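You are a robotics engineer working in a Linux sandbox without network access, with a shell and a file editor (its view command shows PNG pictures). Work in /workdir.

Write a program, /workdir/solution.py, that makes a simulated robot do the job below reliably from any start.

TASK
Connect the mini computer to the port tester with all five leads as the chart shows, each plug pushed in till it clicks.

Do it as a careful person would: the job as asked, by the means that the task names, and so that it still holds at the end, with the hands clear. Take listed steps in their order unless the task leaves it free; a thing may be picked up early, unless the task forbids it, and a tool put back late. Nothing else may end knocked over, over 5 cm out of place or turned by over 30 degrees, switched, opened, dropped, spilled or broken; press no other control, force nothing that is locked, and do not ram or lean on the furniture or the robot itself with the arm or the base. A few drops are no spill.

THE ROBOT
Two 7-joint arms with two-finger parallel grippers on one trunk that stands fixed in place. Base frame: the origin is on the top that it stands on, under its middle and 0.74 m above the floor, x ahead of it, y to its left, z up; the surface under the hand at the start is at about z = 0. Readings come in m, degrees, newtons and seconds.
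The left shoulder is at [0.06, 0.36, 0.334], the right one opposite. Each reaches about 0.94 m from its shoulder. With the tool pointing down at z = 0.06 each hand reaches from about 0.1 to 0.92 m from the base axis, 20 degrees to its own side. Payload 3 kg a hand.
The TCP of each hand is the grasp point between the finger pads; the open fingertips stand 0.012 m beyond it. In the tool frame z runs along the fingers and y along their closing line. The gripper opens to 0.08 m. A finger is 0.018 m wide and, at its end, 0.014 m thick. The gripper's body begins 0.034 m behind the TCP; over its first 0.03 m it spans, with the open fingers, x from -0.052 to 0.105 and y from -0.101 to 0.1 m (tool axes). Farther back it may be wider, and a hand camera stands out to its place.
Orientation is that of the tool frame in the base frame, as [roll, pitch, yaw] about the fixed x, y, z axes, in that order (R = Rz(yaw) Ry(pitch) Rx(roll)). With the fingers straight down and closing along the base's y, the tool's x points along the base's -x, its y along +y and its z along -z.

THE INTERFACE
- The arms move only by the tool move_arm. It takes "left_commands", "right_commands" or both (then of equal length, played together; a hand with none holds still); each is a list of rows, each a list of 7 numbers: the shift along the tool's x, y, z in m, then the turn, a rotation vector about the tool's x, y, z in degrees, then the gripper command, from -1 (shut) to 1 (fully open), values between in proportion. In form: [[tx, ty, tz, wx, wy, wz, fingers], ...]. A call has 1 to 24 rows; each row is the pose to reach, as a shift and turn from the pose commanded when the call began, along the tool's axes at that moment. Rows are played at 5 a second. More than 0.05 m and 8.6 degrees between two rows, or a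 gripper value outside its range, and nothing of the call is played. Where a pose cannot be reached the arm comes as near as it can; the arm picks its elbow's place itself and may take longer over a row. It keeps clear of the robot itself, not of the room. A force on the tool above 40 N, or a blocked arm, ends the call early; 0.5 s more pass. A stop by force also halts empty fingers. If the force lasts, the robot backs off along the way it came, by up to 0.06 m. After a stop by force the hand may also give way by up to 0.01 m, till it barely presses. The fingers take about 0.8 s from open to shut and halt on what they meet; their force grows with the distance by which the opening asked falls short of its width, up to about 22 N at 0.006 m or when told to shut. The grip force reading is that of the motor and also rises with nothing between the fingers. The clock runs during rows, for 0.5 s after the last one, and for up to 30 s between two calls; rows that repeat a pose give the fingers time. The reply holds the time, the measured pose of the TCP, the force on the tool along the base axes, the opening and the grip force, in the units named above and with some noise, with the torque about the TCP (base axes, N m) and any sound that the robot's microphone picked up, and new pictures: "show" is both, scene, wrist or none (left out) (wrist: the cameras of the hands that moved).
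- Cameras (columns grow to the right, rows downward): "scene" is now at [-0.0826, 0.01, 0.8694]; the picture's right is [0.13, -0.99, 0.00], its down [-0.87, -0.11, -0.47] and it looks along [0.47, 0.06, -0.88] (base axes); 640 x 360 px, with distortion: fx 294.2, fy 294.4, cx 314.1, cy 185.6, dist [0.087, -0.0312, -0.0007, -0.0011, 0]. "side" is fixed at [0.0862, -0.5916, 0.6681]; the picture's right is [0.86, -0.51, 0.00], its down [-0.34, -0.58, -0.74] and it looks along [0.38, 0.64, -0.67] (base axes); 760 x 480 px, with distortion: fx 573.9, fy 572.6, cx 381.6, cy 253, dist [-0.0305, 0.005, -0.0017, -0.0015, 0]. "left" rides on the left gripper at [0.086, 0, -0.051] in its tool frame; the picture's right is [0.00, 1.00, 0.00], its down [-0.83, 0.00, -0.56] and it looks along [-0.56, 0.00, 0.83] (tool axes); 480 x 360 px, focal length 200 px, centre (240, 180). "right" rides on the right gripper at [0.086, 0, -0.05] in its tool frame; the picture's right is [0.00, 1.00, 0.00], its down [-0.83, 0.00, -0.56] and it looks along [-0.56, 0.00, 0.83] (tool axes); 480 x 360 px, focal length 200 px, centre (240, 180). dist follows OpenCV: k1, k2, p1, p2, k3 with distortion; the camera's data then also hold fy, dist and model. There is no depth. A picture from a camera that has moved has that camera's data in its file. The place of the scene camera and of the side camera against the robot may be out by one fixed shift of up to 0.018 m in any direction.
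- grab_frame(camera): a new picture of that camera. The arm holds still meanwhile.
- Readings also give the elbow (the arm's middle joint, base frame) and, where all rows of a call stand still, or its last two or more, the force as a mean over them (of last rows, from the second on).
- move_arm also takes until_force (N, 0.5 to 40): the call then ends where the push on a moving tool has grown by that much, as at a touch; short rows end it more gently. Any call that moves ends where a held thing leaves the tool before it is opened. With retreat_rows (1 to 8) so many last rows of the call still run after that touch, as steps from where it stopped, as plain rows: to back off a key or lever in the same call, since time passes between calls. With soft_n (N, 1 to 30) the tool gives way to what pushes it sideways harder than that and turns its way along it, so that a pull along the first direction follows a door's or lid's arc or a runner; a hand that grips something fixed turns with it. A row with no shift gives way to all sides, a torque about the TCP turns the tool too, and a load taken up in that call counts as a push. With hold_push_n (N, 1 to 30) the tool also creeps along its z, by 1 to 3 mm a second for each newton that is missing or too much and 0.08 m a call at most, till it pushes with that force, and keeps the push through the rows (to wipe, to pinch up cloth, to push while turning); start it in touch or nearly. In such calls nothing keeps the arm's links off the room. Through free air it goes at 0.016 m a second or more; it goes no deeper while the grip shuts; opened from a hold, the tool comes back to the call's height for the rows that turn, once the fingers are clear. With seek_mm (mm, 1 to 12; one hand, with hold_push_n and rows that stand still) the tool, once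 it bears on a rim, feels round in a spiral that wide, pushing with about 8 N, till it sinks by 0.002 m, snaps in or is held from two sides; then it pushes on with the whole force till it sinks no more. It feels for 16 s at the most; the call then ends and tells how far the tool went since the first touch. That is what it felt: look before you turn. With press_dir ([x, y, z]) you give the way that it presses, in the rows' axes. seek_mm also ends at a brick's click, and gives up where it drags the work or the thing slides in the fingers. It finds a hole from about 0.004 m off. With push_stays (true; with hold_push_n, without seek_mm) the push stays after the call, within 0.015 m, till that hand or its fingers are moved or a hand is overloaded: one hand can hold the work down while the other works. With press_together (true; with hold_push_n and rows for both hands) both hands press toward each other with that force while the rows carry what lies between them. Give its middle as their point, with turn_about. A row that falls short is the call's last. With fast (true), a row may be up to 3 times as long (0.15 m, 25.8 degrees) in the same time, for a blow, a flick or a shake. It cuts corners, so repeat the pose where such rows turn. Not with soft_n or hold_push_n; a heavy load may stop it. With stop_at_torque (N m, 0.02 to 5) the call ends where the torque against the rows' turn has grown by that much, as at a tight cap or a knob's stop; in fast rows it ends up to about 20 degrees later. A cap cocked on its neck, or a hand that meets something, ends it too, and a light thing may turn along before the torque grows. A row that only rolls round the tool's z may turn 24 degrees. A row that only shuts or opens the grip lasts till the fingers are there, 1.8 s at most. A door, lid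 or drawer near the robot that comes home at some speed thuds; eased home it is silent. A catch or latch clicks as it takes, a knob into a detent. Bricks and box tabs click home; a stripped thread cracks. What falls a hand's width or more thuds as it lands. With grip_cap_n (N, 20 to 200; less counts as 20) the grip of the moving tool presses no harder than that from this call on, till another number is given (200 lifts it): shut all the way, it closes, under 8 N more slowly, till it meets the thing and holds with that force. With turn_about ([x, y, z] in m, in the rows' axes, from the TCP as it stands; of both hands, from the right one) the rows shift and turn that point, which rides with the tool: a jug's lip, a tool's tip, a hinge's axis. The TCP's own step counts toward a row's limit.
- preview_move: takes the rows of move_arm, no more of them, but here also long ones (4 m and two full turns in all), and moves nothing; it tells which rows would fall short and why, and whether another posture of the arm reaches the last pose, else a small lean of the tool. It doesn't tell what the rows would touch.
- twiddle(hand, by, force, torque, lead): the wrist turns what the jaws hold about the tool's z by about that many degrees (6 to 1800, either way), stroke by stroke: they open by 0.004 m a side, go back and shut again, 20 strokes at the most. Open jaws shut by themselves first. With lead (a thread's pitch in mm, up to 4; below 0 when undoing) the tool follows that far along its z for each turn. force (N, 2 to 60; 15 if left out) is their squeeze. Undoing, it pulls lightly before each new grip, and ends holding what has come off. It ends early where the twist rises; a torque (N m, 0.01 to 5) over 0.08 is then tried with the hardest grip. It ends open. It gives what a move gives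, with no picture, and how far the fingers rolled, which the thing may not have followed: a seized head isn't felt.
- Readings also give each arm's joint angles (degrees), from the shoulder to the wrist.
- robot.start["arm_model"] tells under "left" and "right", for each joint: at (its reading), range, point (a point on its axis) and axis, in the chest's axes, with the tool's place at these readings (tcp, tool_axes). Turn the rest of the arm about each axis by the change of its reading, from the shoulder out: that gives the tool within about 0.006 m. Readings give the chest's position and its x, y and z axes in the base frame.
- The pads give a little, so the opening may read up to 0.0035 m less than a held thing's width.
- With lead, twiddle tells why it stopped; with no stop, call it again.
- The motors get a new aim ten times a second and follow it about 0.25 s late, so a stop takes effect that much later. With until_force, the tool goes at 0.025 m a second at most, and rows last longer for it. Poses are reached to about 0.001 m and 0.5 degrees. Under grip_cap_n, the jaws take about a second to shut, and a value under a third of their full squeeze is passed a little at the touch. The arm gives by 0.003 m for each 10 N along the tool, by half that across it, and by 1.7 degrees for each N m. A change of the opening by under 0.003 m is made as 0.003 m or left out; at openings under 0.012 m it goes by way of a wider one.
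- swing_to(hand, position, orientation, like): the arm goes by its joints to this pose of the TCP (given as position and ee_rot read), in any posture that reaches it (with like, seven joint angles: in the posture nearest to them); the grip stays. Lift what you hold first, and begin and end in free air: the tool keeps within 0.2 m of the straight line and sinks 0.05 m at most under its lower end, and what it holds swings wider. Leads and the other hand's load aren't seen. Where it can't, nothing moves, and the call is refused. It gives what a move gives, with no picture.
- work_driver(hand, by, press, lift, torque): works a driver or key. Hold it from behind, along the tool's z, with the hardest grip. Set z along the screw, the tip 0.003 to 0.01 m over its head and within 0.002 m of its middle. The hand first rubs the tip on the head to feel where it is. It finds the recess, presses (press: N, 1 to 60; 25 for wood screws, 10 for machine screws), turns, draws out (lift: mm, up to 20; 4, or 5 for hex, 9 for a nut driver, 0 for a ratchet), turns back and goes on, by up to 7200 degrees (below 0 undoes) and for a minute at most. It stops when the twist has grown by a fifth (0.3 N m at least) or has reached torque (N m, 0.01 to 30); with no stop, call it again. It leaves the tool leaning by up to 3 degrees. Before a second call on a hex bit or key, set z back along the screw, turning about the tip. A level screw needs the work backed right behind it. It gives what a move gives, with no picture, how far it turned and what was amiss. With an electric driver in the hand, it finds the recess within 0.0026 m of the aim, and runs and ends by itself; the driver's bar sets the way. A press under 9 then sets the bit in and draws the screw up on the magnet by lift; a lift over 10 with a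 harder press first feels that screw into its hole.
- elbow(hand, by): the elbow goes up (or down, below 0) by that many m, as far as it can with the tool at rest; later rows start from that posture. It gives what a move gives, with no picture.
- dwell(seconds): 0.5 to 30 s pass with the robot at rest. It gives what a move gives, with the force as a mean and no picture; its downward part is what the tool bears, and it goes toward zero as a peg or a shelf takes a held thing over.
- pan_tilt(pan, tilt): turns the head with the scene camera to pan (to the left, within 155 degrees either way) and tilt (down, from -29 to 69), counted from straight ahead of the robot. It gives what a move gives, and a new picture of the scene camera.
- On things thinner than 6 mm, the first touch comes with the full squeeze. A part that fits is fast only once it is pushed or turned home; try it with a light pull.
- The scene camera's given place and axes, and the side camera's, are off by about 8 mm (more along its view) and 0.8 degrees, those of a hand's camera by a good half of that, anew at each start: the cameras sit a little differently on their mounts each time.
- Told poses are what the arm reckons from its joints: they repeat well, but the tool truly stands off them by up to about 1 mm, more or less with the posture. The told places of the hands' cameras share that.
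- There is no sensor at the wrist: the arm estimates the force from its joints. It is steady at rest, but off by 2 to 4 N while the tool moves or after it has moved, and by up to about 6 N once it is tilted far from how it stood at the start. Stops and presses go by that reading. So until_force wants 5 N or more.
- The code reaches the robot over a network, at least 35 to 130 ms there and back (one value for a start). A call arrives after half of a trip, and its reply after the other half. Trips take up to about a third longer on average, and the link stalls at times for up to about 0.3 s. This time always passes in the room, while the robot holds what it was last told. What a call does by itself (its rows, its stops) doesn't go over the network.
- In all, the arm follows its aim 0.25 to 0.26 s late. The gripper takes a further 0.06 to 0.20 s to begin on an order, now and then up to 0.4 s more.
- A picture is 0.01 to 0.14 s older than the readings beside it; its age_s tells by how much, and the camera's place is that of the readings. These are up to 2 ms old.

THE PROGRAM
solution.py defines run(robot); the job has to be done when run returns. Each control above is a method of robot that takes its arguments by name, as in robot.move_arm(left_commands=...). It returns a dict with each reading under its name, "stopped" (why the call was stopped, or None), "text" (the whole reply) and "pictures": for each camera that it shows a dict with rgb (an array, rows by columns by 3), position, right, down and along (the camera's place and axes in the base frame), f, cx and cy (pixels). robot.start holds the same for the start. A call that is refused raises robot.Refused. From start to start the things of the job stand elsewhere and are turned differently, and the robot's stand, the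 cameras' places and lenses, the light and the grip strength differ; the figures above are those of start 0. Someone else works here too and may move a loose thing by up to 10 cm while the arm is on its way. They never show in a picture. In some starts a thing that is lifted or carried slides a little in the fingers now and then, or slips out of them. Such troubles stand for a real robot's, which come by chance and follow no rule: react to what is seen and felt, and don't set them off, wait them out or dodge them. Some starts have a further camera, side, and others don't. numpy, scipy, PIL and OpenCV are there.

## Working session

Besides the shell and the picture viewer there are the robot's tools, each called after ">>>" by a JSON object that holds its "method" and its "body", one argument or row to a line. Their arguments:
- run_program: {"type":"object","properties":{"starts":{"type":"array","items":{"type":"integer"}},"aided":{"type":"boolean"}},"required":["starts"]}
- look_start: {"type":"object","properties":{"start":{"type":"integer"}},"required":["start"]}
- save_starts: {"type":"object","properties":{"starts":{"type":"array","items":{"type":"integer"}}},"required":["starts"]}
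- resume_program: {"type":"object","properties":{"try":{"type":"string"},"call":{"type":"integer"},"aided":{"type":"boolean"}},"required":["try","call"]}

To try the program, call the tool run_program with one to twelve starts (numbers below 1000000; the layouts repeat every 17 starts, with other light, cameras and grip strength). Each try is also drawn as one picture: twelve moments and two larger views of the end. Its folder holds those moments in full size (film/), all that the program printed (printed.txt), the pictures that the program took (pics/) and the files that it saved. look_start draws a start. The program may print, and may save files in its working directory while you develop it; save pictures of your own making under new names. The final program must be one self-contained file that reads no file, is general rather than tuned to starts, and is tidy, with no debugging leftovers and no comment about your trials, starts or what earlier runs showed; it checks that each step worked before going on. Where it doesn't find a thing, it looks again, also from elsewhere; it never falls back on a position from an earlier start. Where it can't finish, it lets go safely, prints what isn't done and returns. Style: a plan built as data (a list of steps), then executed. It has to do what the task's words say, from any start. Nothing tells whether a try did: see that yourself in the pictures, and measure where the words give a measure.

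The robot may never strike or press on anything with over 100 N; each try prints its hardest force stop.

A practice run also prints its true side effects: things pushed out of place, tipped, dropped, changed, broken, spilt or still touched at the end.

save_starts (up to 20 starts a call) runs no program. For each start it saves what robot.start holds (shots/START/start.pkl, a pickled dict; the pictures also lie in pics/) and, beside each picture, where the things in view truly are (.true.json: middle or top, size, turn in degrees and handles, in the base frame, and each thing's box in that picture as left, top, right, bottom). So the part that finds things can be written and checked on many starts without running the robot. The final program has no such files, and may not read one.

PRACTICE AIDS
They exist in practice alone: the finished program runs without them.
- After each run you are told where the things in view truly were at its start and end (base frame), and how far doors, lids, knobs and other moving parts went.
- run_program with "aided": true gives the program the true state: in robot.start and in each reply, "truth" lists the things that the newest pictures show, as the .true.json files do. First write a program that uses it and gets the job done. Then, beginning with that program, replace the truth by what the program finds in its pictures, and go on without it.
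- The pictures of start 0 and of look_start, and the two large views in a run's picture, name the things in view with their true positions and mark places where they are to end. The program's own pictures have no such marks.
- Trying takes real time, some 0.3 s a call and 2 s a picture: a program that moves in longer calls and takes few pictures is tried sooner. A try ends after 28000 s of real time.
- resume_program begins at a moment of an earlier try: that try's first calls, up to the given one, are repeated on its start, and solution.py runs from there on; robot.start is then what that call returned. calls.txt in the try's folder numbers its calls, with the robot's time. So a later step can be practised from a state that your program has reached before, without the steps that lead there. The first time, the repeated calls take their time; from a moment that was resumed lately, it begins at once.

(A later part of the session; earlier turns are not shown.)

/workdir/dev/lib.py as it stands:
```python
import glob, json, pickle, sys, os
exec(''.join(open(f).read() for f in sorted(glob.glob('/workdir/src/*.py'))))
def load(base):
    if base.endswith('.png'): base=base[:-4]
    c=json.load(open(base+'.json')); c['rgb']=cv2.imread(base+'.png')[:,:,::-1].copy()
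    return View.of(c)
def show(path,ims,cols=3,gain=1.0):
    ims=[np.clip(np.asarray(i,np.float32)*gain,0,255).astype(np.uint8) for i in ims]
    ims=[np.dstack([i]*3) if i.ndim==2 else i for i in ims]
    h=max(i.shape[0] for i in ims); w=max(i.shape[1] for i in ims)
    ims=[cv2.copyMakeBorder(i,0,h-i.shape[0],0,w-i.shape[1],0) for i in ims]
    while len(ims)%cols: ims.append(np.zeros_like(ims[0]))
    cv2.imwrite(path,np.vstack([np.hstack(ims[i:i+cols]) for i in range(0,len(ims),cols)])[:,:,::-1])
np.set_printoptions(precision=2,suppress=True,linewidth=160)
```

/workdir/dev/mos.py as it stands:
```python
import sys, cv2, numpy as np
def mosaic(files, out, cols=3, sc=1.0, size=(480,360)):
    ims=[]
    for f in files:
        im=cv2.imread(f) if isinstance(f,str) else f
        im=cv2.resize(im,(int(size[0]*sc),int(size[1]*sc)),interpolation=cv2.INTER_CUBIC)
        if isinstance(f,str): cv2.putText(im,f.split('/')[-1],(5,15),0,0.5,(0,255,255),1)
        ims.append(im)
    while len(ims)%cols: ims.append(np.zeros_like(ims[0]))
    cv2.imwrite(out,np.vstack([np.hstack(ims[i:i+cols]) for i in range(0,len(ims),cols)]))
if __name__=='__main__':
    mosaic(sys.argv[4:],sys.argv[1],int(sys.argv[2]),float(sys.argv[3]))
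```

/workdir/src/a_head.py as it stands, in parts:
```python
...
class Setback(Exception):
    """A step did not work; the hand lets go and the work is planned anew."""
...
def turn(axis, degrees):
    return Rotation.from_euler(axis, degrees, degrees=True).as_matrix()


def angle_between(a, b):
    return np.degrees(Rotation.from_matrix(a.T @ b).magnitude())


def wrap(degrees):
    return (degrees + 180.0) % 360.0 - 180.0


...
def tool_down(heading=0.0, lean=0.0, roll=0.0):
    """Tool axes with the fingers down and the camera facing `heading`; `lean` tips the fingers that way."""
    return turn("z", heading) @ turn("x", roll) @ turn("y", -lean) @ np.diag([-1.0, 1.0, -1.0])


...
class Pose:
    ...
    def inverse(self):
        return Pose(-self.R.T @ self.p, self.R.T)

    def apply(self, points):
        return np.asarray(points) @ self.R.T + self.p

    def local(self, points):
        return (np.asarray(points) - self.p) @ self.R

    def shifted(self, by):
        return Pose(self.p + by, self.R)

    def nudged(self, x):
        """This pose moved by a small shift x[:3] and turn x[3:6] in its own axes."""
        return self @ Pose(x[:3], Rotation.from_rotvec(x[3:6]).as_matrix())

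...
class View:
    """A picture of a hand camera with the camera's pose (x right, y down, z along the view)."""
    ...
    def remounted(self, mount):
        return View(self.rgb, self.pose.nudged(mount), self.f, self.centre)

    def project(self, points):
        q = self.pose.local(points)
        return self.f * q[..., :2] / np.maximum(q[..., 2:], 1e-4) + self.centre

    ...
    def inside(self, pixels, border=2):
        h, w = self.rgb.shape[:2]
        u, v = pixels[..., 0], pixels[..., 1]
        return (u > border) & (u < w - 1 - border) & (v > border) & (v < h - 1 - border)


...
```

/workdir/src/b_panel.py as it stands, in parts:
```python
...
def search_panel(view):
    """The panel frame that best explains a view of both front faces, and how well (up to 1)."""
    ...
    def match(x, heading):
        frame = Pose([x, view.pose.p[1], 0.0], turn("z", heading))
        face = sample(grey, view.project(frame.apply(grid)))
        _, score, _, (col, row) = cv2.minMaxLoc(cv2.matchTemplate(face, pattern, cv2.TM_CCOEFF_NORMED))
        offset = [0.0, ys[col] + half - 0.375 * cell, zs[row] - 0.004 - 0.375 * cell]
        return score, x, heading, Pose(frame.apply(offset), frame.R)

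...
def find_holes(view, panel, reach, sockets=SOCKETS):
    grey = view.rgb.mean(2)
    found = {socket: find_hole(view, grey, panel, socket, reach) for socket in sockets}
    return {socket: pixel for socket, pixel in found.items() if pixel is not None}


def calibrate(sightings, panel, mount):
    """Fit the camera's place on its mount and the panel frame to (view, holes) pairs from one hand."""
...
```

```bash
cd /workdir; cat > src/e_arm.py <<'EOF'

# ---------------------------------------------------------------- the arms

class Arm:
    """One arm with its gripper and its hand camera."""

    def __init__(self, rig, hand):
        self.rig, self.hand, self.side = rig, hand, SIDE[hand]
        self.opening = 0.08
        self.mount = np.zeros(6)
        self.panel = None
        self.parked = False
        self.shoulder = np.array(rig.robot.start["arm_model"][hand]["point"][0]) + rig.reply["chest position"]

    def reading(self, name):
        return self.rig.reply[f"{self.hand}_{name}"]

    @property
    def pose(self):
        return Pose(self.reading("position"), turn("xyz", self.reading("ee_rot")))

    @property
    def width(self):
        return self.reading("gripper_width")

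    def row(self, start, pose):
        step = start.inverse() @ pose
        fingers = np.clip(self.opening / 0.04 - 1, -1, 1)
        return [float(v) for v in (*step.p, *Rotation.from_matrix(step.R).as_rotvec(degrees=True), fingers)]

    def play(self, rows, **options):
        self.parked = False
        return self.rig.call("move_arm", **{f"{self.hand}_commands": rows}, **options)

    def move(self, *goals, step=0.04, swivel=8.0, rest=2, **options):
        """Go through the goals in straight lines; returns why the arm stopped early, or None."""
        path, here = [], self.pose
        for goal in goals:
            leg = here.inverse() @ goal
            spin = Rotation.from_matrix(leg.R).as_rotvec()
            count = int(max(1, np.ceil(np.linalg.norm(leg.p) / step), np.ceil(np.degrees(np.linalg.norm(spin)) / swivel)))
            path += [here.nudged(np.r_[leg.p, spin] * k / count) for k in range(1, count + 1)]
            here = goal
        path += [here] * rest
        for part in np.array_split(np.arange(len(path)), -(-len(path) // 24)):
            start = self.pose
            stopped = self.play([self.row(start, path[i]) for i in part], **options)["stopped"]
            if stopped:
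                return stopped
            if self.off(path[part[-1]]) > 0.006:
                return "the pose is out of reach"
        return None

    def off(self, goal):
        """How far the tool is from a pose, a degree counting as a millimetre."""
        pose = self.pose
        return max(np.linalg.norm(pose.p - goal.p), angle_between(pose.R, goal.R) / 1000)

    def go(self, *goals, **options):
        stopped = self.move(*goals, **options)
        if stopped:
            raise Setback(f"the {self.hand} arm stopped: {stopped}")

    def posture(self, pose):
        """Rough joint angles for a pose, with the elbow up and the wrist unflipped."""
        reach = pose.p - 0.2 * pose.R[:, 2] - self.shoulder
        azimuth = np.degrees(np.arctan2(reach[1], reach[0]))
        far = np.hypot(reach[0], reach[1])
        lift, bend = np.interp(far, [0.25, 0.5, 0.8], [-25, 10, 65]), np.interp(far, [0.25, 0.5, 0.8], [170, 135, 35])
        twist = wrap(azimuth - pose.heading - 180 + 45 * self.side)  - 45 * self.side
        return [float(v) for v in (-self.side * azimuth, lift, 0, bend, 0, 45, -self.side * twist)]

    def swing(self, pose):
        """Go to a pose in free air by the joints, which keeps the arm's posture plain."""
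        self.parked = False
        angles = Rotation.from_matrix(pose.R).as_euler("xyz", degrees=True)
        try:
            reply = self.rig.call("swing_to", hand=self.hand, position=pose.p.tolist(), orientation=angles.tolist(),
                                  like=self.posture(pose))
        except self.rig.robot.Refused as refusal:
            raise Setback(f"the {self.hand} arm cannot swing there: {refusal}")
        if reply["stopped"] or self.off(pose) > 0.01:
            raise Setback(f"the {self.hand} arm stopped: {reply['stopped']}")

    def grip(self, opening):
        self.opening = opening
        self.play([self.row(self.pose, self.pose)] * 2)

    def look(self):
        return View.of(self.rig.robot.grab_frame(camera=self.hand)["pictures"][self.hand]).remounted(self.mount)

    def park(self):
        if not self.parked:
            self.swing(Pose([self.shoulder[0] + 0.32, self.shoulder[1], 0.5], tool_down()))
            self.parked = True


class Rig:
    """The robot and its newest readings."""

    def __init__(self, robot):
        self.robot, self.reply = robot, robot.start
        self.arms = {hand: Arm(self, hand) for hand in HANDS}

    def call(self, control, **arguments):
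        self.reply = getattr(self.robot, control)(**arguments)
        return self.reply

EOF
cat > dev/watch.py <<'EOF'

# ---- development watchdog
import time as _time, pickle as _pickle
class Budget(BaseException): pass
class Watch:
    def __init__(s, robot, calls, secs):
        s._r, s._calls, s._secs, s._t0, s._n = robot, calls, secs, _time.time(), 0
        s.start, s.Refused = robot.start, robot.Refused
        s.log = []; s.spent = {}
    def __getattr__(s, name):
        f = getattr(s._r, name)
        def g(**kw):
            s._n += 1
            if s._n > s._calls or _time.time() - s._t0 > s._secs: raise Budget()
            t = _time.time()
            try: r = f(**kw)
            finally:
                e = s.spent.setdefault(name, [0, 0.0]); e[0] += 1; e[1] += _time.time() - t
            s.log.append((s._n, name, kw, {k: ({c: {a: b for a, b in p.items() if a != 'rgb'} for c, p in v.items()} if k == 'pictures' else v) for k, v in r.items() if k != 'text' or name == 'preview_move'}))
            return r
        return g
    def done(s):
        _pickle.dump(s.log, open('log.pkl', 'wb'))
        print('real %.0f s' % (_time.time() - s._t0), {k: (v[0], round(v[1])) for k, v in s.spent.items()})
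EOF
cat src/*.py dev/watch.py > solution.py; cat >> solution.py <<'EOF'

def collect(robot):
    rig = Rig(robot); A = rig.arms; tags = []
    def snap(a, tag):
        v = a.look(); tags.append((robot._n, a.hand, tag)); return v
    def sw(a, pose):
        t = rig.reply['clock']
        a.swing(pose); print('swing', a.hand, pose.p.round(3), 'like', np.round(a.posture(pose)), 'got', a.reading('joint angles'), round(a.off(pose) * 1000, 1), round(rig.reply['clock'] - t, 1))
    for a in A.values():
        a.go(Pose([min(a.pose.p[0], 0.5), a.pose.p[1], a.pose.p[2] + 0.08], tool_down()), rest=0); a.park(); print(a.reading('joint angles'), a.reading('elbow'))
    truth = robot.grab_frame(camera='scene')['truth']
    if abs(robot.start['left_position'][0] - 0.5618) < 1e-3:
        for h in HANDS:
            for y in (0.05, 0.15, 0.25, 0.32, 0.38, 0.45):
                for x in (0.15, 0.2, 0.25, 0.3, 0.35, 0.45):
                    a = A[h]; g = Pose([x, y, 0.015], tool_down(90, 20))
                    print(h, x, y, robot.preview_move(**{h + '_commands': [a.row(a.pose, g.shifted(0.15 * UP)), a.row(a.pose, g)]})['text'][:260])
    panel = None
    for a in A.values():
        sw(a, Pose([0.30, 0.03 if panel is None else panel.p[1], 0.17], tool_down())); a.go(a.pose)
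        v = snap(a, 'acq'); panel, score = search_panel(v); print('panel', panel.p, panel.heading, score)
        S = [(v, find_holes(v, panel, 0.006))]
        panel, mount, e = calibrate(S, panel, np.zeros(6))
        s = a.side
        for x, y, z, yaw, lean in [(-0.05, 0.112 * s, 0.075, 0, 20), (-0.075, 0.14 * s, 0.11, -35 * s, 10), (-0.075, -0.03 * s, 0.11, -35 * s, 15), (-0.05, -0.112 * s, 0.075, 0, 20), (-0.075, -0.15 * s, 0.11, 35 * s, 10)]:
            a.go(panel @ Pose([x, y, z], tool_down(yaw, lean)), rest=3)
            v = snap(a, 'cal'); S.append((v, find_holes(v.remounted(mount), panel, 0.009)))
            panel, mount, e = calibrate(S, panel, mount)
        print(a.hand, [len(k[1]) for k in S], (panel.p * 1000).round(1), round(panel.heading, 2), (mount[:3] * 1000).round(1), np.degrees(mount[3:]).round(2), e)
        a.mount, a.panel = mount, panel
        a.go(a.pose.shifted([-0.02, 0, 0.06]), rest=0)
        sw(a, Pose([0.35, panel.p[1] + 0.21 * s, 0.16], tool_down(0, -25))); a.go(a.pose); snap(a, 'survey')
        a.go(Pose([0.35, panel.p[1] - 0.21 * s, 0.16], tool_down(0, -25)), rest=3); snap(a, 'survey')
        plugs = [t for t in truth if 'plug' in t['name'] and t['centre'][1] * s < 0 and np.hypot(t['centre'][0] - 0.06, abs(t['centre'][1]) - 0.36) > 0.23]
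        for t in plugs[:3]:
            hd = wrap(t['yaw'] + 90)
            try:
                sw(a, Pose([*t['centre'][:2], 0.09], tool_down(hd, 20))); a.go(a.pose); snap(a, 'hover')
            except Setback as ex: print(ex)
        a.go(a.pose.shifted(0.08 * UP), rest=0); a.park()
    _pickle.dump(dict(tags=tags, truth=truth, cal={h: (A[h].mount, A[h].panel.p, A[h].panel.R) for h in HANDS}), open('info.pkl', 'wb'))

def run(robot):
    w = Watch(robot, 220, 600)
    try: collect(w)
    except Budget: print('BUDGET')
    finally: w.done()
EOF
```

```text
(no output)
```

>>> {"method": "run_program", "body": {
  "starts": [0,8,14],
  "aided": true
}}

```text
start 0: the program ran to its end; ended at 90 s after 135 calls; force stops 1, the hardest at 49 N; side effects: none; picture: runs/005_start0/film.png
truly, at the start (base frame, m): black lead middle [0.362, 0.062, 0.004]; black plug middle [0.394, 0.296, 0.007], turned 14.0 degrees; black plug middle [0.334, -0.181, 0.006], turned -177.0 degrees; blue lead middle [0.265, 0.176, 0.003]; blue plug middle [0.322, 0.432, 0.007], turned -13.0 degrees; blue plug middle [0.207, -0.078, 0.007], turned 169.0 degrees; white lead middle [0.347, 0.109, 0.004]; white plug middle [0.337, 0.365, 0.006], turned 6.0 degrees; white plug middle [0.407, -0.141, 0.007], turned -160.0 degrees; red lead middle [0.369, -0.009, 0.005]; red plug middle [0.401, 0.218, 0.009], turned -57.0 degrees; red plug middle [0.382, -0.259, 0.005], turned 176.0 degrees; green lead middle [0.255, -0.02, 0.002]; green plug middle [0.204, 0.236, 0.005], turned 10.0 degrees; green plug middle [0.303, -0.277, 0.005], turned -169.0 degrees; wiring chart middle [0.663, -0.004, 0.158], turned -90.0 degrees
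truly, at the end (base frame, m): black lead middle [0.362, 0.062, 0.004]; black plug middle [0.394, 0.296, 0.007], turned 14.0 degrees; black plug middle [0.334, -0.181, 0.006], turned -177.0 degrees; blue lead middle [0.265, 0.176, 0.003]; blue plug middle [0.322, 0.432, 0.007], turned -13.0 degrees; blue plug middle [0.207, -0.078, 0.007], turned 169.0 degrees; white lead middle [0.347, 0.109, 0.004]; white plug middle [0.337, 0.365, 0.006], turned 6.0 degrees; white plug middle [0.407, -0.141, 0.007], turned -160.0 degrees; red lead middle [0.369, -0.009, 0.005]; red plug middle [0.401, 0.218, 0.009], turned -57.0 degrees; red plug middle [0.382, -0.259, 0.005], turned 176.0 degrees; green lead middle [0.255, -0.02, 0.002]; green plug middle [0.204, 0.236, 0.005], turned 10.0 degrees; green plug middle [0.303, -0.277, 0.005], turned -169.0 degrees
uld fall short: row 1, 2 (row 1: the arm would meet the other arm; short by 0.146 m and 15.0 degrees; no clear posture reaches the last pose from here)
right 0.25 0.45 right hand would fall short: row 2 (row 2: the arm would meet the robot's body; short by 0.019 m and 0.0 degrees; no clear posture reaches the last pose from here)
right 0.3 0.45 every row is in reach
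right 0.35 0.45 right hand would fall short: row 2 (row 2: the arm is stretched; short by 0.028 m and 0.0 degrees; no clear posture reaches the last pose from here)
right 0.45 0.45 right hand would fall short: row 1, 2 (row 1: the arm is stretched; short by 0.038 m and 4.0 degrees; no clear posture reaches the last pose from here)
swing left [0.3  0.03 0.17] like [ 54.  -3.   0. 148.   0.  45.  54.] got [43.2, -6.8, 11.2, 154.5, 2.6, 32.3, 52.3] 0.7 5.0
panel [0.42784947 0.04664934 0.00925   ] 0.5 0.8954944014549255
left [10, 6, 5, 7, 6, 5] [435.7  48.5   0.8] -0.05 [-1.6  0.7 11.4] [-0.3   0.46  0.13] 0.07212289317874365
swing left [0.35  0.259 0.16 ] like [ 15.  -6.   0. 151.   0.  45.  15.] got [24.3, -9.3, -8.5, 155.9, 6.2, 57.6, 11.6] 0.7 3.8
swing left [ 0.334 -0.181  0.09 ] like [ 60.  18.   0. 120.   0.  45. -27.] got [62.1, 28.4, 3.6, 124.7, 36.0, 9.9, -56.7] 0.3 3.1
swing left [ 0.207 -0.078  0.09 ] like [ 67.  -3.   0. 148.   0.  45. -34.] got [36.4, 17.5, 39.3, 150.3, 45.3, -2.6, -74.1] 0.4 1.8
the left arm stopped: stopped (left hand): the force on the tool passed its limit at 49 N (the readings are from after the stop); the commanded pose is now the measured one
swing right [0.3   0.049 0.17 ] like [ 60.   6.   0. 139.   0.  45.  60.] got [56.2, 3.1, 3.3, 142.0, 0.0, 35.1, 59.7] 0.4 3.3
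panel [ 0.43744581  0.0553498  -0.00475   ] -0.5 0.8742910027503967
right [10, 6, 5, 7, 6, 5] [4.375e+02 5.080e+01 4.000e-01] 0.12 [-2.4  1.9 -4. ] [-0.19 -0.38 -0.05] 0.09086775149305026
swing right [ 0.35  -0.159  0.16 ] like [ 28.  -0.   0. 145.   0.  45.  28.] got [43.0, -3.4, -13.7, 149.3, 13.7, 56.9, 20.1] 0.7 2.8
swing right [0.394 0.296 0.09 ] like [ 59.  44.   0.  73.   0.  45. -45.] got [53.6, 45.6, 9.5, 93.0, 14.9, 28.3, -57.0] 0.8 3.5
swing right [0.322 0.432 0.09 ] like [71. 59.  0. 46.  0. 45. -6.] got [76.4, 63.0, -7.9, 61.8, 13.7, 36.3, -12.6] 0.7 1.9
swing right [0.337 0.365 0.09 ] like [ 67.  50.   0.  63.   0.  45. -29.] got [65.9, 50.9, 3.1, 83.3, 14.5, 28.7, -40.1] 0.9 1.5
real 120 s {'move_arm': (27, 42), 'swing_to': (14, 28), 'grab_frame': (22, 17), 'preview_move': (72, 29)}

start 8: the program ran to its end; ended at 84 s after 65 calls; force stops 0; side effects: none; picture: runs/005_start8/film.png
truly, at the start (base frame, m): black lead middle [0.326, 0.04, 0.002]; black plug middle [0.32, 0.292, 0.006], turned 1.0 degrees; black plug middle [0.329, -0.211, 0.006], turned -179.0 degrees; blue lead middle [0.365, -0.061, 0.003]; blue plug middle [0.402, 0.191, 0.007], turned 3.0 degrees; blue plug middle [0.319, -0.314, 0.007], turned 170.0 degrees; white lead middle [0.403, -0.055, 0.002]; white plug middle [0.373, 0.207, 0.006], turned 0.0 degrees; white plug middle [0.435, -0.316, 0.006], turned -172.0 degrees; red lead middle [0.263, -0.018, 0.002]; red plug middle [0.261, 0.235, 0.005], turned 0.0 degrees; red plug middle [0.264, -0.27, 0.005], turned -180.0 degrees; green lead middle [0.357, 0.118, 0.002]; green plug middle [0.333, 0.378, 0.005], turned 6.0 degrees; green plug middle [0.383, -0.14, 0.005], turned -179.0 degrees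; mini computer middle [0.491, 0.162, 0.028], turned -90.0 degrees
truly, at the end (base frame, m): black lead middle [0.326, 0.04, 0.002]; black plug middle [0.32, 0.292, 0.006], turned 1.0 degrees; black plug middle [0.329, -0.211, 0.006], turned -179.0 degrees; blue lead middle [0.365, -0.061, 0.003]; blue plug middle [0.402, 0.191, 0.007], turned 3.0 degrees; blue plug middle [0.319, -0.314, 0.007], turned 170.0 degrees; white lead middle [0.403, -0.055, 0.002]; white plug middle [0.373, 0.207, 0.006], turned 0.0 degrees; white plug middle [0.435, -0.316, 0.006], turned -172.0 degrees; red lead middle [0.263, -0.018, 0.002]; red plug middle [0.261, 0.235, 0.005], turned 0.0 degrees; red plug middle [0.264, -0.27, 0.005], turned -180.0 degrees; green lead middle [0.357, 0.118, 0.002]; green plug middle [0.333, 0.378, 0.005], turned 6.0 degrees; green plug middle [0.383, -0.14, 0.005], turned -179.0 degrees
[-0.2, -42.4, 0.0, 132.2, 0.2, 90.1, -0.3] [-0.0919, 0.36, 0.6229]
[0.1, -42.2, 0.0, 132.0, 0.0, 90.3, -0.1] [-0.0911, -0.3602, 0.6241]
swing left [0.3  0.03 0.17] like [ 54.  -3.   0. 148.   0.  45.  54.] got [42.4, -6.7, 12.1, 154.4, 2.0, 32.2, 52.8] 0.7 2.2
panel [0.4338  0.05225 0.00125] 0.0 0.8561397194862366
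left [10, 6, 5, 7, 6, 5] [ 4.36e+02  4.81e+01 -2.00e-01] -0.04 [-1.   1.3  1.3] [ 0.11 -0.47  0.14] 0.07658738353939043
swing left [0.35  0.258 0.16 ] like [ 15.  -6.   0. 151.   0.  45.  15.] got [24.4, -9.4, -8.6, 156.0, 6.4, 57.5, 11.7] 0.6 3.9
swing left [ 0.329 -0.211  0.09 ] like [ 62.  23.   0. 112.   0.  45. -27.] got [64.7, 31.1, 2.0, 119.7, 32.5, 12.6, -53.4] 0.7 3.1
swing left [ 0.319 -0.314  0.09 ] like [ 66.  40.   0.  80.   0.  45. -34.] got [66.3, 42.7, 2.7, 98.3, 21.6, 23.5, -50.6] 0.9 1.5
swing left [ 0.435 -0.316  0.09 ] like [ 59.  48.   0.  65.   0.  45. -23.] got [61.4, 50.2, -0.9, 84.9, 17.7, 27.2, -35.7] 0.8 1.2
swing right [0.3   0.048 0.17 ] like [ 60.   6.   0. 139.   0.  45.  60.] got [56.0, 3.1, 3.5, 142.2, -0.3, 34.8, 59.8] 0.6 2.5
panel [ 0.44288909  0.04974995 -0.01075   ] 0.5 0.8416579961776733
right [9, 6, 5, 7, 6, 5] [ 4.368e+02  5.020e+01 -3.000e-01] 0.07 [ -1.9   2.2 -12.9] [0.32 0.29 0.41] 0.05192064640394278
swing right [ 0.35 -0.16  0.16] like [ 28.  -1.   0. 146.   0.  45.  28.] got [42.7, -3.5, -13.4, 149.4, 13.7, 56.8, 19.5] 0.6 2.7
swing right [0.32  0.292 0.09 ] like [ 66.  36.   0.  88.   0.  45. -25.] got [67.7, 39.6, 1.0, 104.4, 21.7, 18.8, -42.0] 0.1 3.0
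swing right [0.402 0.191 0.09 ] like [ 54.  27.   0. 104.   0.  45. -39.] got [50.0, 33.4, 8.8, 115.4, 25.5, 16.5, -60.1] 0.2 1.3
swing right [0.373 0.207 0.09 ] like [ 58.  26.   0. 105.   0.  45. -32.] got [55.0, 33.2, 7.0, 116.3, 25.0, 14.5, -53.2] 0.6 0.9
real 91 s {'move_arm': (28, 44), 'swing_to': (14, 25), 'grab_frame': (23, 19)}

start 14: the program ran to its end; ended at 90 s after 63 calls; force stops 1, the hardest at 40 N; side effects: none; picture: runs/005_start14/film.png
truly, at the start (base frame, m): black lead middle [0.331, -0.063, 0.004]; black plug middle [0.303, 0.186, 0.008], turned 1.0 degrees; black plug middle [0.379, -0.31, 0.006], turned -171.0 degrees; blue lead middle [0.311, 0.151, 0.004]; blue plug middle [0.262, 0.407, 0.007], turned 10.0 degrees; blue plug middle [0.36, -0.104, 0.007], turned -171.0 degrees; white lead middle [0.341, 0.108, 0.003]; white plug middle [0.376, 0.369, 0.006], turned -7.0 degrees; white plug middle [0.311, -0.153, 0.006], turned -177.0 degrees; red lead middle [0.346, -0.07, 0.003]; red plug middle [0.341, 0.181, 0.005], turned 6.0 degrees; red plug middle [0.344, -0.322, 0.005], turned 180.0 degrees; green lead middle [0.281, 0.001, 0.002]; green plug middle [0.338, 0.255, 0.005], turned -12.0 degrees; green plug middle [0.221, -0.253, 0.005], turned 167.0 degrees; wiring chart middle [0.602, 0.02, 0.158], turned -90.0 degrees
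truly, at the end (base frame, m): black lead middle [0.331, -0.063, 0.004]; black plug middle [0.303, 0.186, 0.008], turned 1.0 degrees; black plug middle [0.379, -0.31, 0.006], turned -171.0 degrees; blue lead middle [0.311, 0.151, 0.004]; blue plug middle [0.262, 0.407, 0.007], turned 10.0 degrees; blue plug middle [0.36, -0.104, 0.007], turned -171.0 degrees; white lead middle [0.341, 0.108, 0.003]; white plug middle [0.376, 0.369, 0.006], turned -7.0 degrees; white plug middle [0.311, -0.153, 0.006], turned -177.0 degrees; red lead middle [0.346, -0.07, 0.003]; red plug middle [0.341, 0.181, 0.005], turned 6.0 degrees; red plug middle [0.344, -0.322, 0.005], turned 180.0 degrees; green lead middle [0.281, 0.001, 0.002]; green plug middle [0.338, 0.255, 0.005], turned -12.0 degrees; green plug middle [0.221, -0.253, 0.005], turned 167.0 degrees
[0.3, -42.6, -0.2, 132.4, -0.1, 89.8, 0.0] [-0.0929, 0.361, 0.622]
[0.1, -42.4, -0.1, 132.1, -0.1, 90.1, -0.1] [-0.092, -0.3598, 0.623]
swing left [0.3  0.03 0.17] like [ 54.  -3.   0. 148.   0.  45.  54.] got [43.0, -6.9, 11.5, 154.4, 1.8, 32.6, 52.9] 0.6 2.3
panel [ 0.3859   0.04805 -0.00275] 0.0 0.8754940032958984
left [10, 6, 5, 7, 6, 5] [ 3.854e+02  5.120e+01 -2.000e-01] 0.05 [ 1.1  3.7 -0.5] [ 0.44  0.21 -0.13] 0.09138753273839484
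swing left [0.35  0.261 0.16 ] like [ 15.  -6.   0. 151.   0.  45.  15.] got [23.5, -9.5, -8.1, 156.0, 6.1, 57.6, 11.6] 0.4 4.0
swing left [ 0.379 -0.31   0.09 ] like [ 63.  42.   0.  76.   0.  45. -18.] got [67.3, 45.2, -2.9, 94.3, 19.5, 22.7, -32.4] 0.4 2.8
the left arm stopped: stopped (left hand): the force on the tool passed its limit at 40 N (the readings are from after the stop); the commanded pose is now the measured one
swing left [ 0.311 -0.153  0.09 ] like [ 61.  12.   0. 132.   0.  45. -26.] got [57.2, 24.9, 9.9, 132.2, 35.1, 5.1, -55.8] 0.8 1.0
swing right [0.3   0.051 0.17 ] like [ 60.   7.   0. 138.   0.  45.  60.] got [56.1, 3.4, 3.7, 141.7, -0.5, 35.0, 60.0] 1.1 2.6
panel [ 0.38597164  0.05354988 -0.00475   ] 0.5 0.7887693643569946
right [5, 1, 1, 3, 5, 2] [384.5  43.7   9.6] -0.88 [-9.9 14.4 -0.7] [0.88 1.05 0.1 ] 0.5584879263586231
swing right [ 0.35  -0.166  0.16 ] like [ 27.  -1.   0. 146.   0.  45.  27.] got [49.2, -4.4, -20.7, 150.1, 12.3, 56.6, 20.1] 0.7 2.8
swing right [0.303 0.186 0.09 ] like [ 63.  17.   0. 123.   0.  45. -28.] got [63.4, 27.5, 5.3, 126.5, 35.5, 9.1, -57.6] 0.5 3.4
swing right [0.376 0.369 0.09 ] like [ 65.  52.   0.  59.   0.  45. -18.] got [69.8, 54.2, -4.7, 77.6, 18.2, 30.3, -29.7] 0.5 2.3
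swing right [0.341 0.181 0.09 ] like [ 59.  20.   0. 117.   0.  45. -37.] got [55.1, 28.9, 8.7, 123.4, 32.0, 13.1, -64.2] 0.6 2.2
real 98 s {'move_arm': (27, 45), 'swing_to': (14, 28), 'grab_frame': (22, 21)}
```

```bash
cd /workdir; ls runs
```

```text
002_start0
003_start0
004_start0
005_start0
005_start14
005_start8
```

```bash
cd /workdir; python3 - <<'EOF'
import re
for l in open('runs/005_start0/printed.txt'):
    m=re.match(r'(left|right) (0\.\d+) (0\.\d+) (.*)',l)
    if m:
        t=m[4]
        c='OK' if 'every row' in t else ('/'.join(re.findall(r'row \d: the arm (?:would meet the |is )?(\w+\'?s? ?\w*)',t))+' '+''.join(re.findall(r'short by (\S+)',t))+(' none' if 'no clear' in t else ' other'))
        print(('\n%s y=%s: '%(m[1],m[3]) if m[2]=='0.15' else '')+'[%s %s]'%(m[2],c),end=' ')
EOF
echo; grep -m3 -v "no clear\|every row" runs/005_start0/printed.txt | tail -1; grep "another\|lean" runs/005_start0/printed.txt | head -3;  python3 dev/mos.py v/a.png 4 1 $(ls runs/005_start14/pics/*_right.png | tail -11) $(ls runs/005_start14/pics/*_left.png | tail -10)
```

```text
left y=0.05: [0.15 robot's body 0.045 other] [0.2 robot's body 0.019 other] [0.25 robot's body 0.028 other] [0.3 OK] [0.35 OK] [0.45 OK] 
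left y=0.15: [0.15 robot's body 0.028 other] [0.2 OK] [0.25 OK] [0.3 OK] [0.35 OK] [0.45 OK] 
left y=0.25: [0.15  0.154 other] [0.2  0.109 other] [0.25 OK] [0.3 OK] [0.35 OK] [0.45 OK] 
left y=0.32: [0.15  0.172 none] [0.2  0.138 none] [0.25  0.094 none] [0.3 OK] [0.35 OK] [0.45 OK] 
left y=0.38: [0.15  0.18 none] [0.2  0.148 none] [0.25 robot's body 0.116 none] [0.3 robot's body 0.068 other] [0.35 OK] [0.45 OK] 
left y=0.45: [0.15 robot's body 0.181 none] [0.2 robot's body 0.149 none] [0.25 robot's body 0.109 other] [0.3 robot's body 0.063 other] [0.35 OK] [0.45 OK] 
right y=0.05: [0.15 OK] [0.2 OK] [0.25 OK] [0.3 OK] [0.35 OK] [0.45 OK] 
right y=0.15: [0.15 OK] [0.2 OK] [0.25 OK] [0.3 OK] [0.35 OK] [0.45 OK] 
right y=0.25: [0.15 OK] [0.2 OK] [0.25 OK] [0.3 OK] [0.35 OK] [0.45 OK] 
right y=0.32: [0.15 other arm 0.105 none] [0.2 other arm 0.006 none] [0.25 robot's body 0.098 none] [0.3 OK] [0.35 OK] [0.45 OK] 
right y=0.38: [0.15 other arm 0.184 none] [0.2 other arm 0.049 none] [0.25 robot's body 0.11 none] [0.3 OK] [0.35 OK] [0.45 OK] 
right y=0.45: [0.15 other arm 0.25 none] [0.2 other arm 0.146 none] [0.25 robot's body 0.019 none] [0.3 OK] [0.35 stretched 0.028 none] [0.45 stretched 0.038 none] 
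left 0.15 0.05 left hand would fall short: row 1, 2 (row 1: the arm would meet the robot's body; short by 0.045 m and 8.0 degrees; another posture of the arm reaches the last pose)
left 0.15 0.05 left hand would fall short: row 1, 2 (row 1: the arm would meet the robot's body; short by 0.045 m and 8.0 degrees; another posture of the arm reaches the last pose)
left 0.2 0.05 left hand would fall short: row 1, 2 (row 1: the arm would meet the robot's body; short by 0.019 m and 4.0 degrees; another posture of the arm reaches the last pose)
left 0.25 0.05 left hand would fall short: row 2 (row 2: the arm would meet the robot's body; short by 0.028 m and 0.0 degrees; another posture of the arm reaches the last pose)
```

View /workdir/v/a.png

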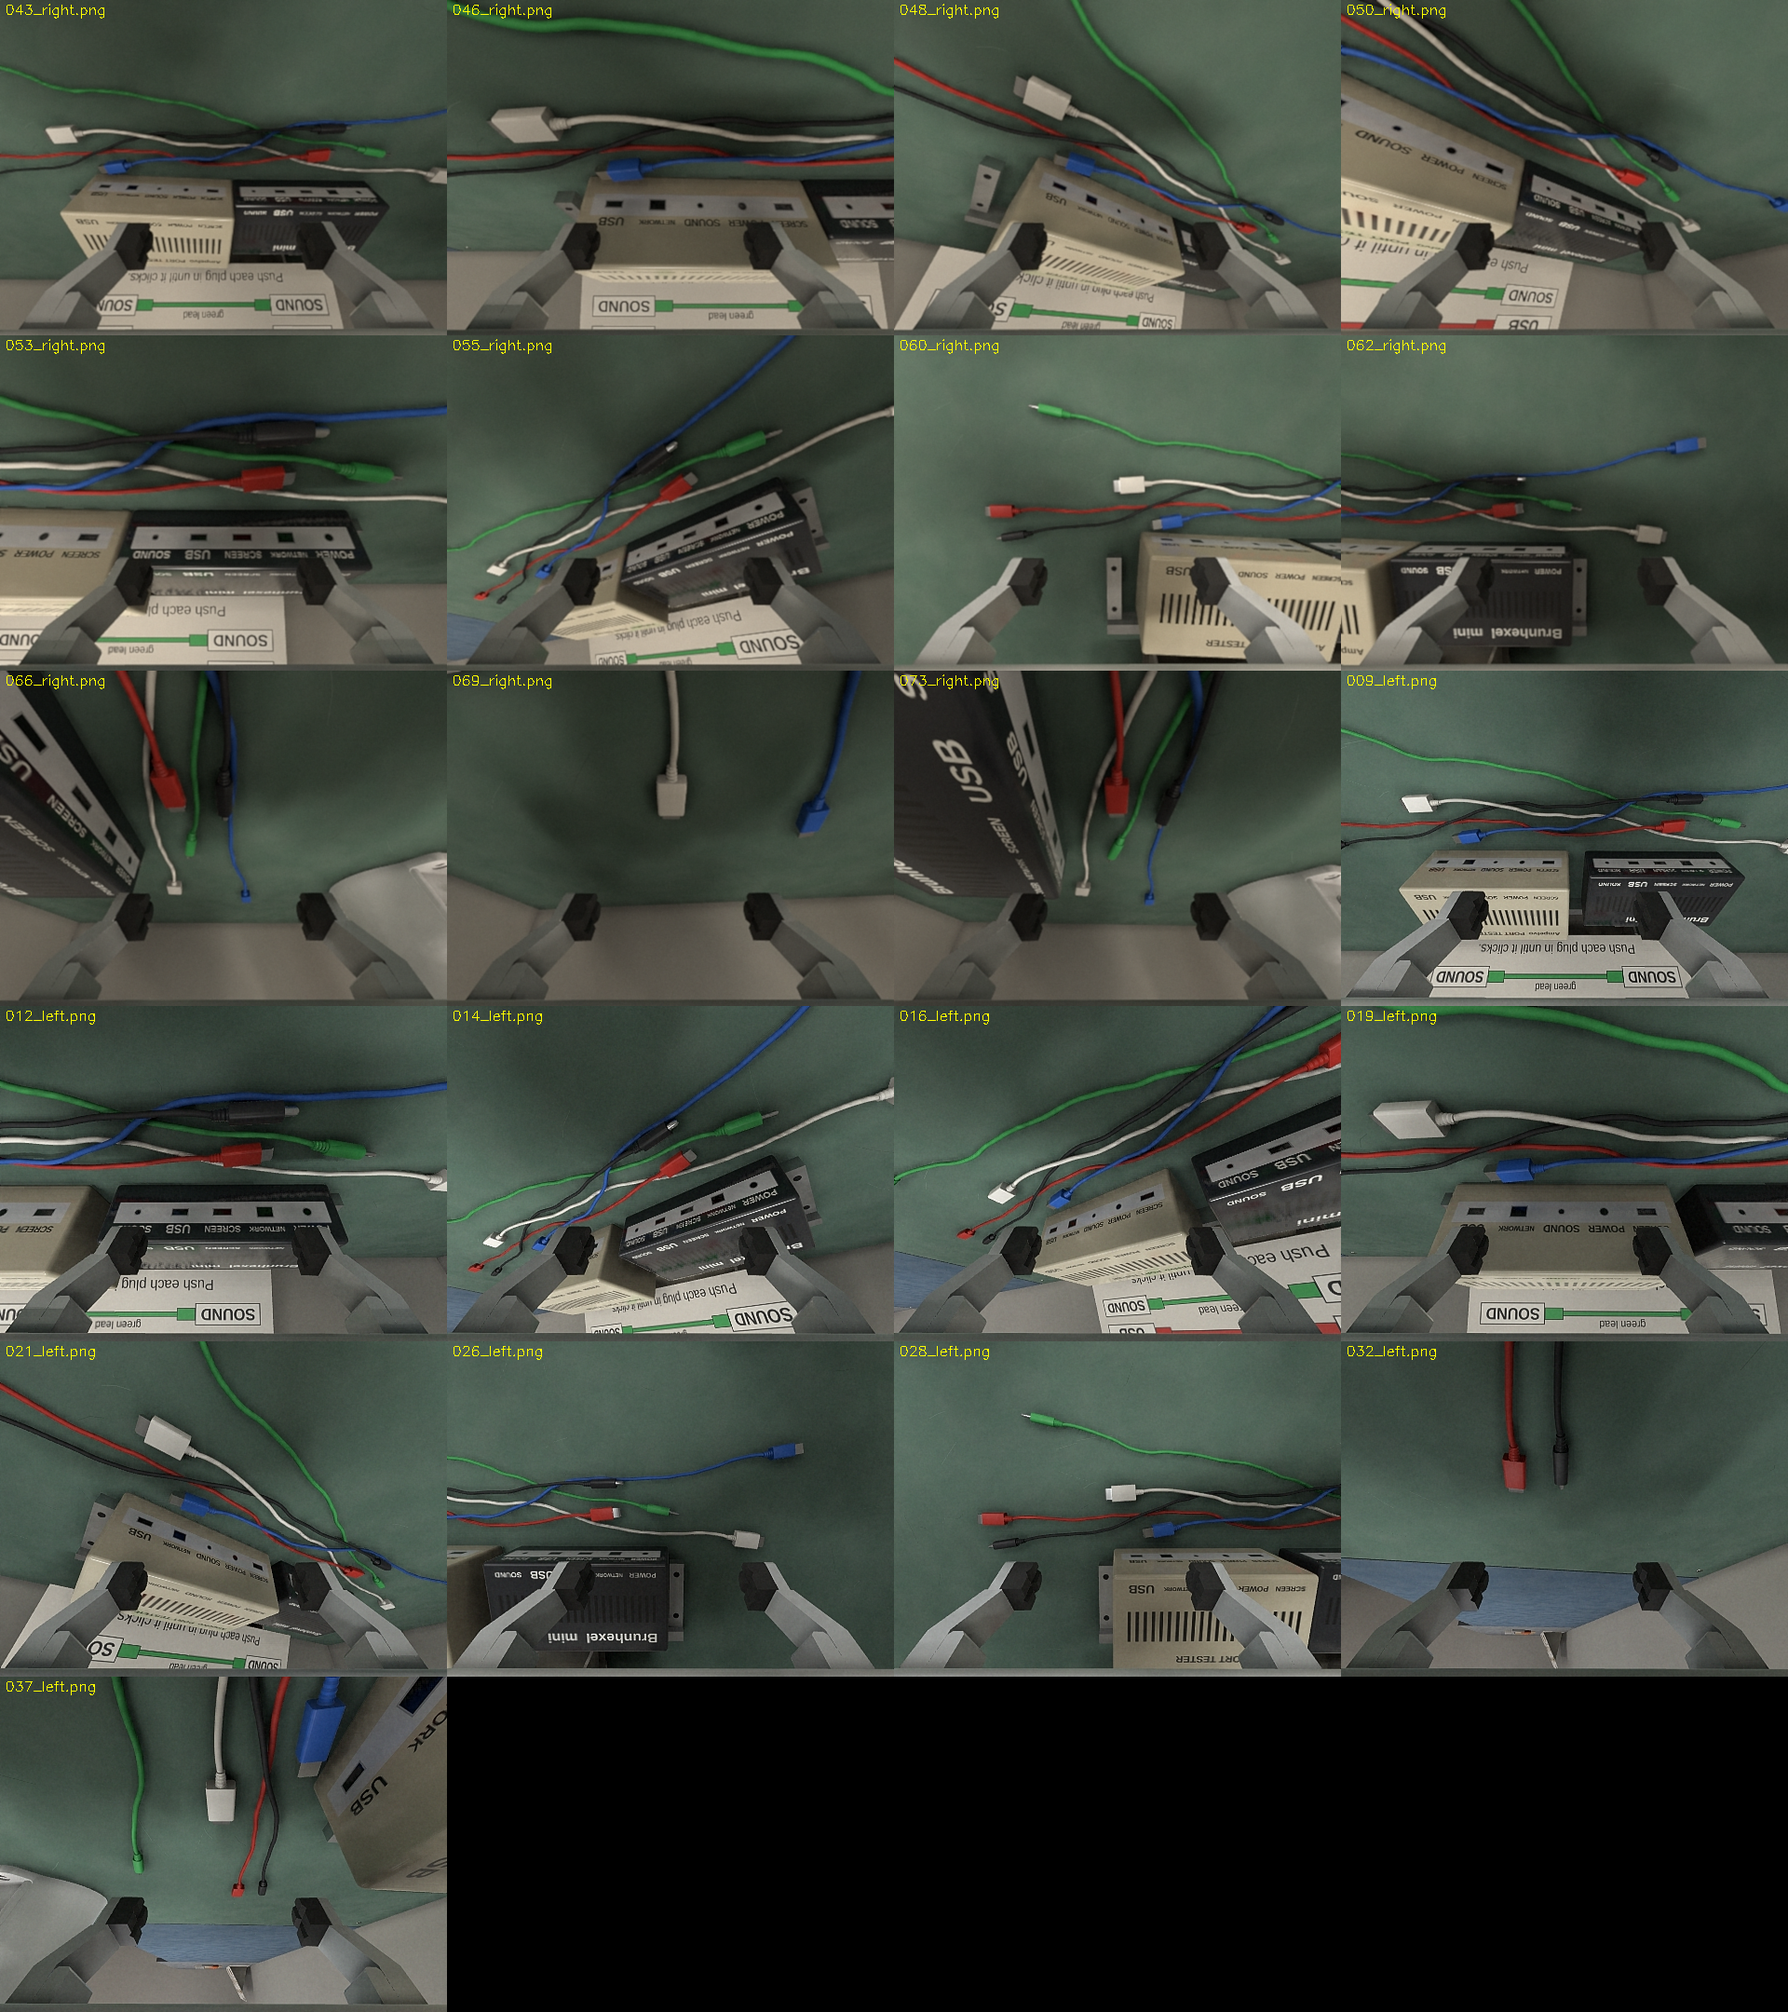

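```bash
cd /workdir; cat > dev/t2.py <<'EOF'
exec(open('/workdir/dev/lib.py').read())
def runviews(d):
    info=pickle.load(open(d+'/info.pkl','rb')); out=[]
    files=[f for f in sorted(glob.glob(d+'/pics/*.png')) if not f.split('/')[-1].startswith('000') and 'scene' not in f]
    for f,(n,h,tag) in zip(files,info['tags']):
        out.append((tag,h,load(f).remounted(info['cal'][h][0]),f))
    return info,out
if __name__=='__main__':
  ims=[]
  for d,hh in (('runs/005_start0','right'),('runs/005_start14','left')):
    info,vs=runviews(d)
    for col in CHART:
        best=None
        for t in info['truth']:
            if t['name']!=col+' plug' or t['tilt']!=90 or t['foot_top_z'][1]>t['size'][1]+0.001: continue
            for tag,h,v,f in vs:
                if h!=hh: continue
                c=np.array(t['centre']); q=v.project(c)
                if not v.inside(q,25) or q[1]>225: continue
                r=c-v.pose.p; cost=v.pose.local(c)[2]/(abs(r[2])/np.linalg.norm(r))**1.5
                if best is None or cost<best[0]: best=(cost,t,v)
        _,t,v=best
        for z in (t['size'][1],t['size'][1]/2):
            fr=Pose([*t['centre'][:2],z],turn('z',t['yaw']+90))
            a,b=np.meshgrid(np.arange(-450,300)*1e-4,np.arange(-150,150)*1e-4)
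            im=cv2.remap(v.rgb,v.project(fr.apply(np.stack([a,b,0*a],-1))).astype(np.float32),None,cv2.INTER_CUBIC)*1.4
            im=np.ascontiguousarray(im)
            for x in range(0,750,50): cv2.line(im,(x,0),(x,300 if x==450 else 40),(255,255,0),1); cv2.line(im,(x,260),(x,300),(255,255,0),1)
            for y in range(0,300,50): cv2.line(im,(0,y),(30,y),(255,255,0),1)
            ims.append(cv2.resize(im,None,fx=0.64,fy=0.64,interpolation=cv2.INTER_AREA))
  show('v/a.png',ims,4)
EOF
python3 dev/t2.py
```

```text
(no output)
```

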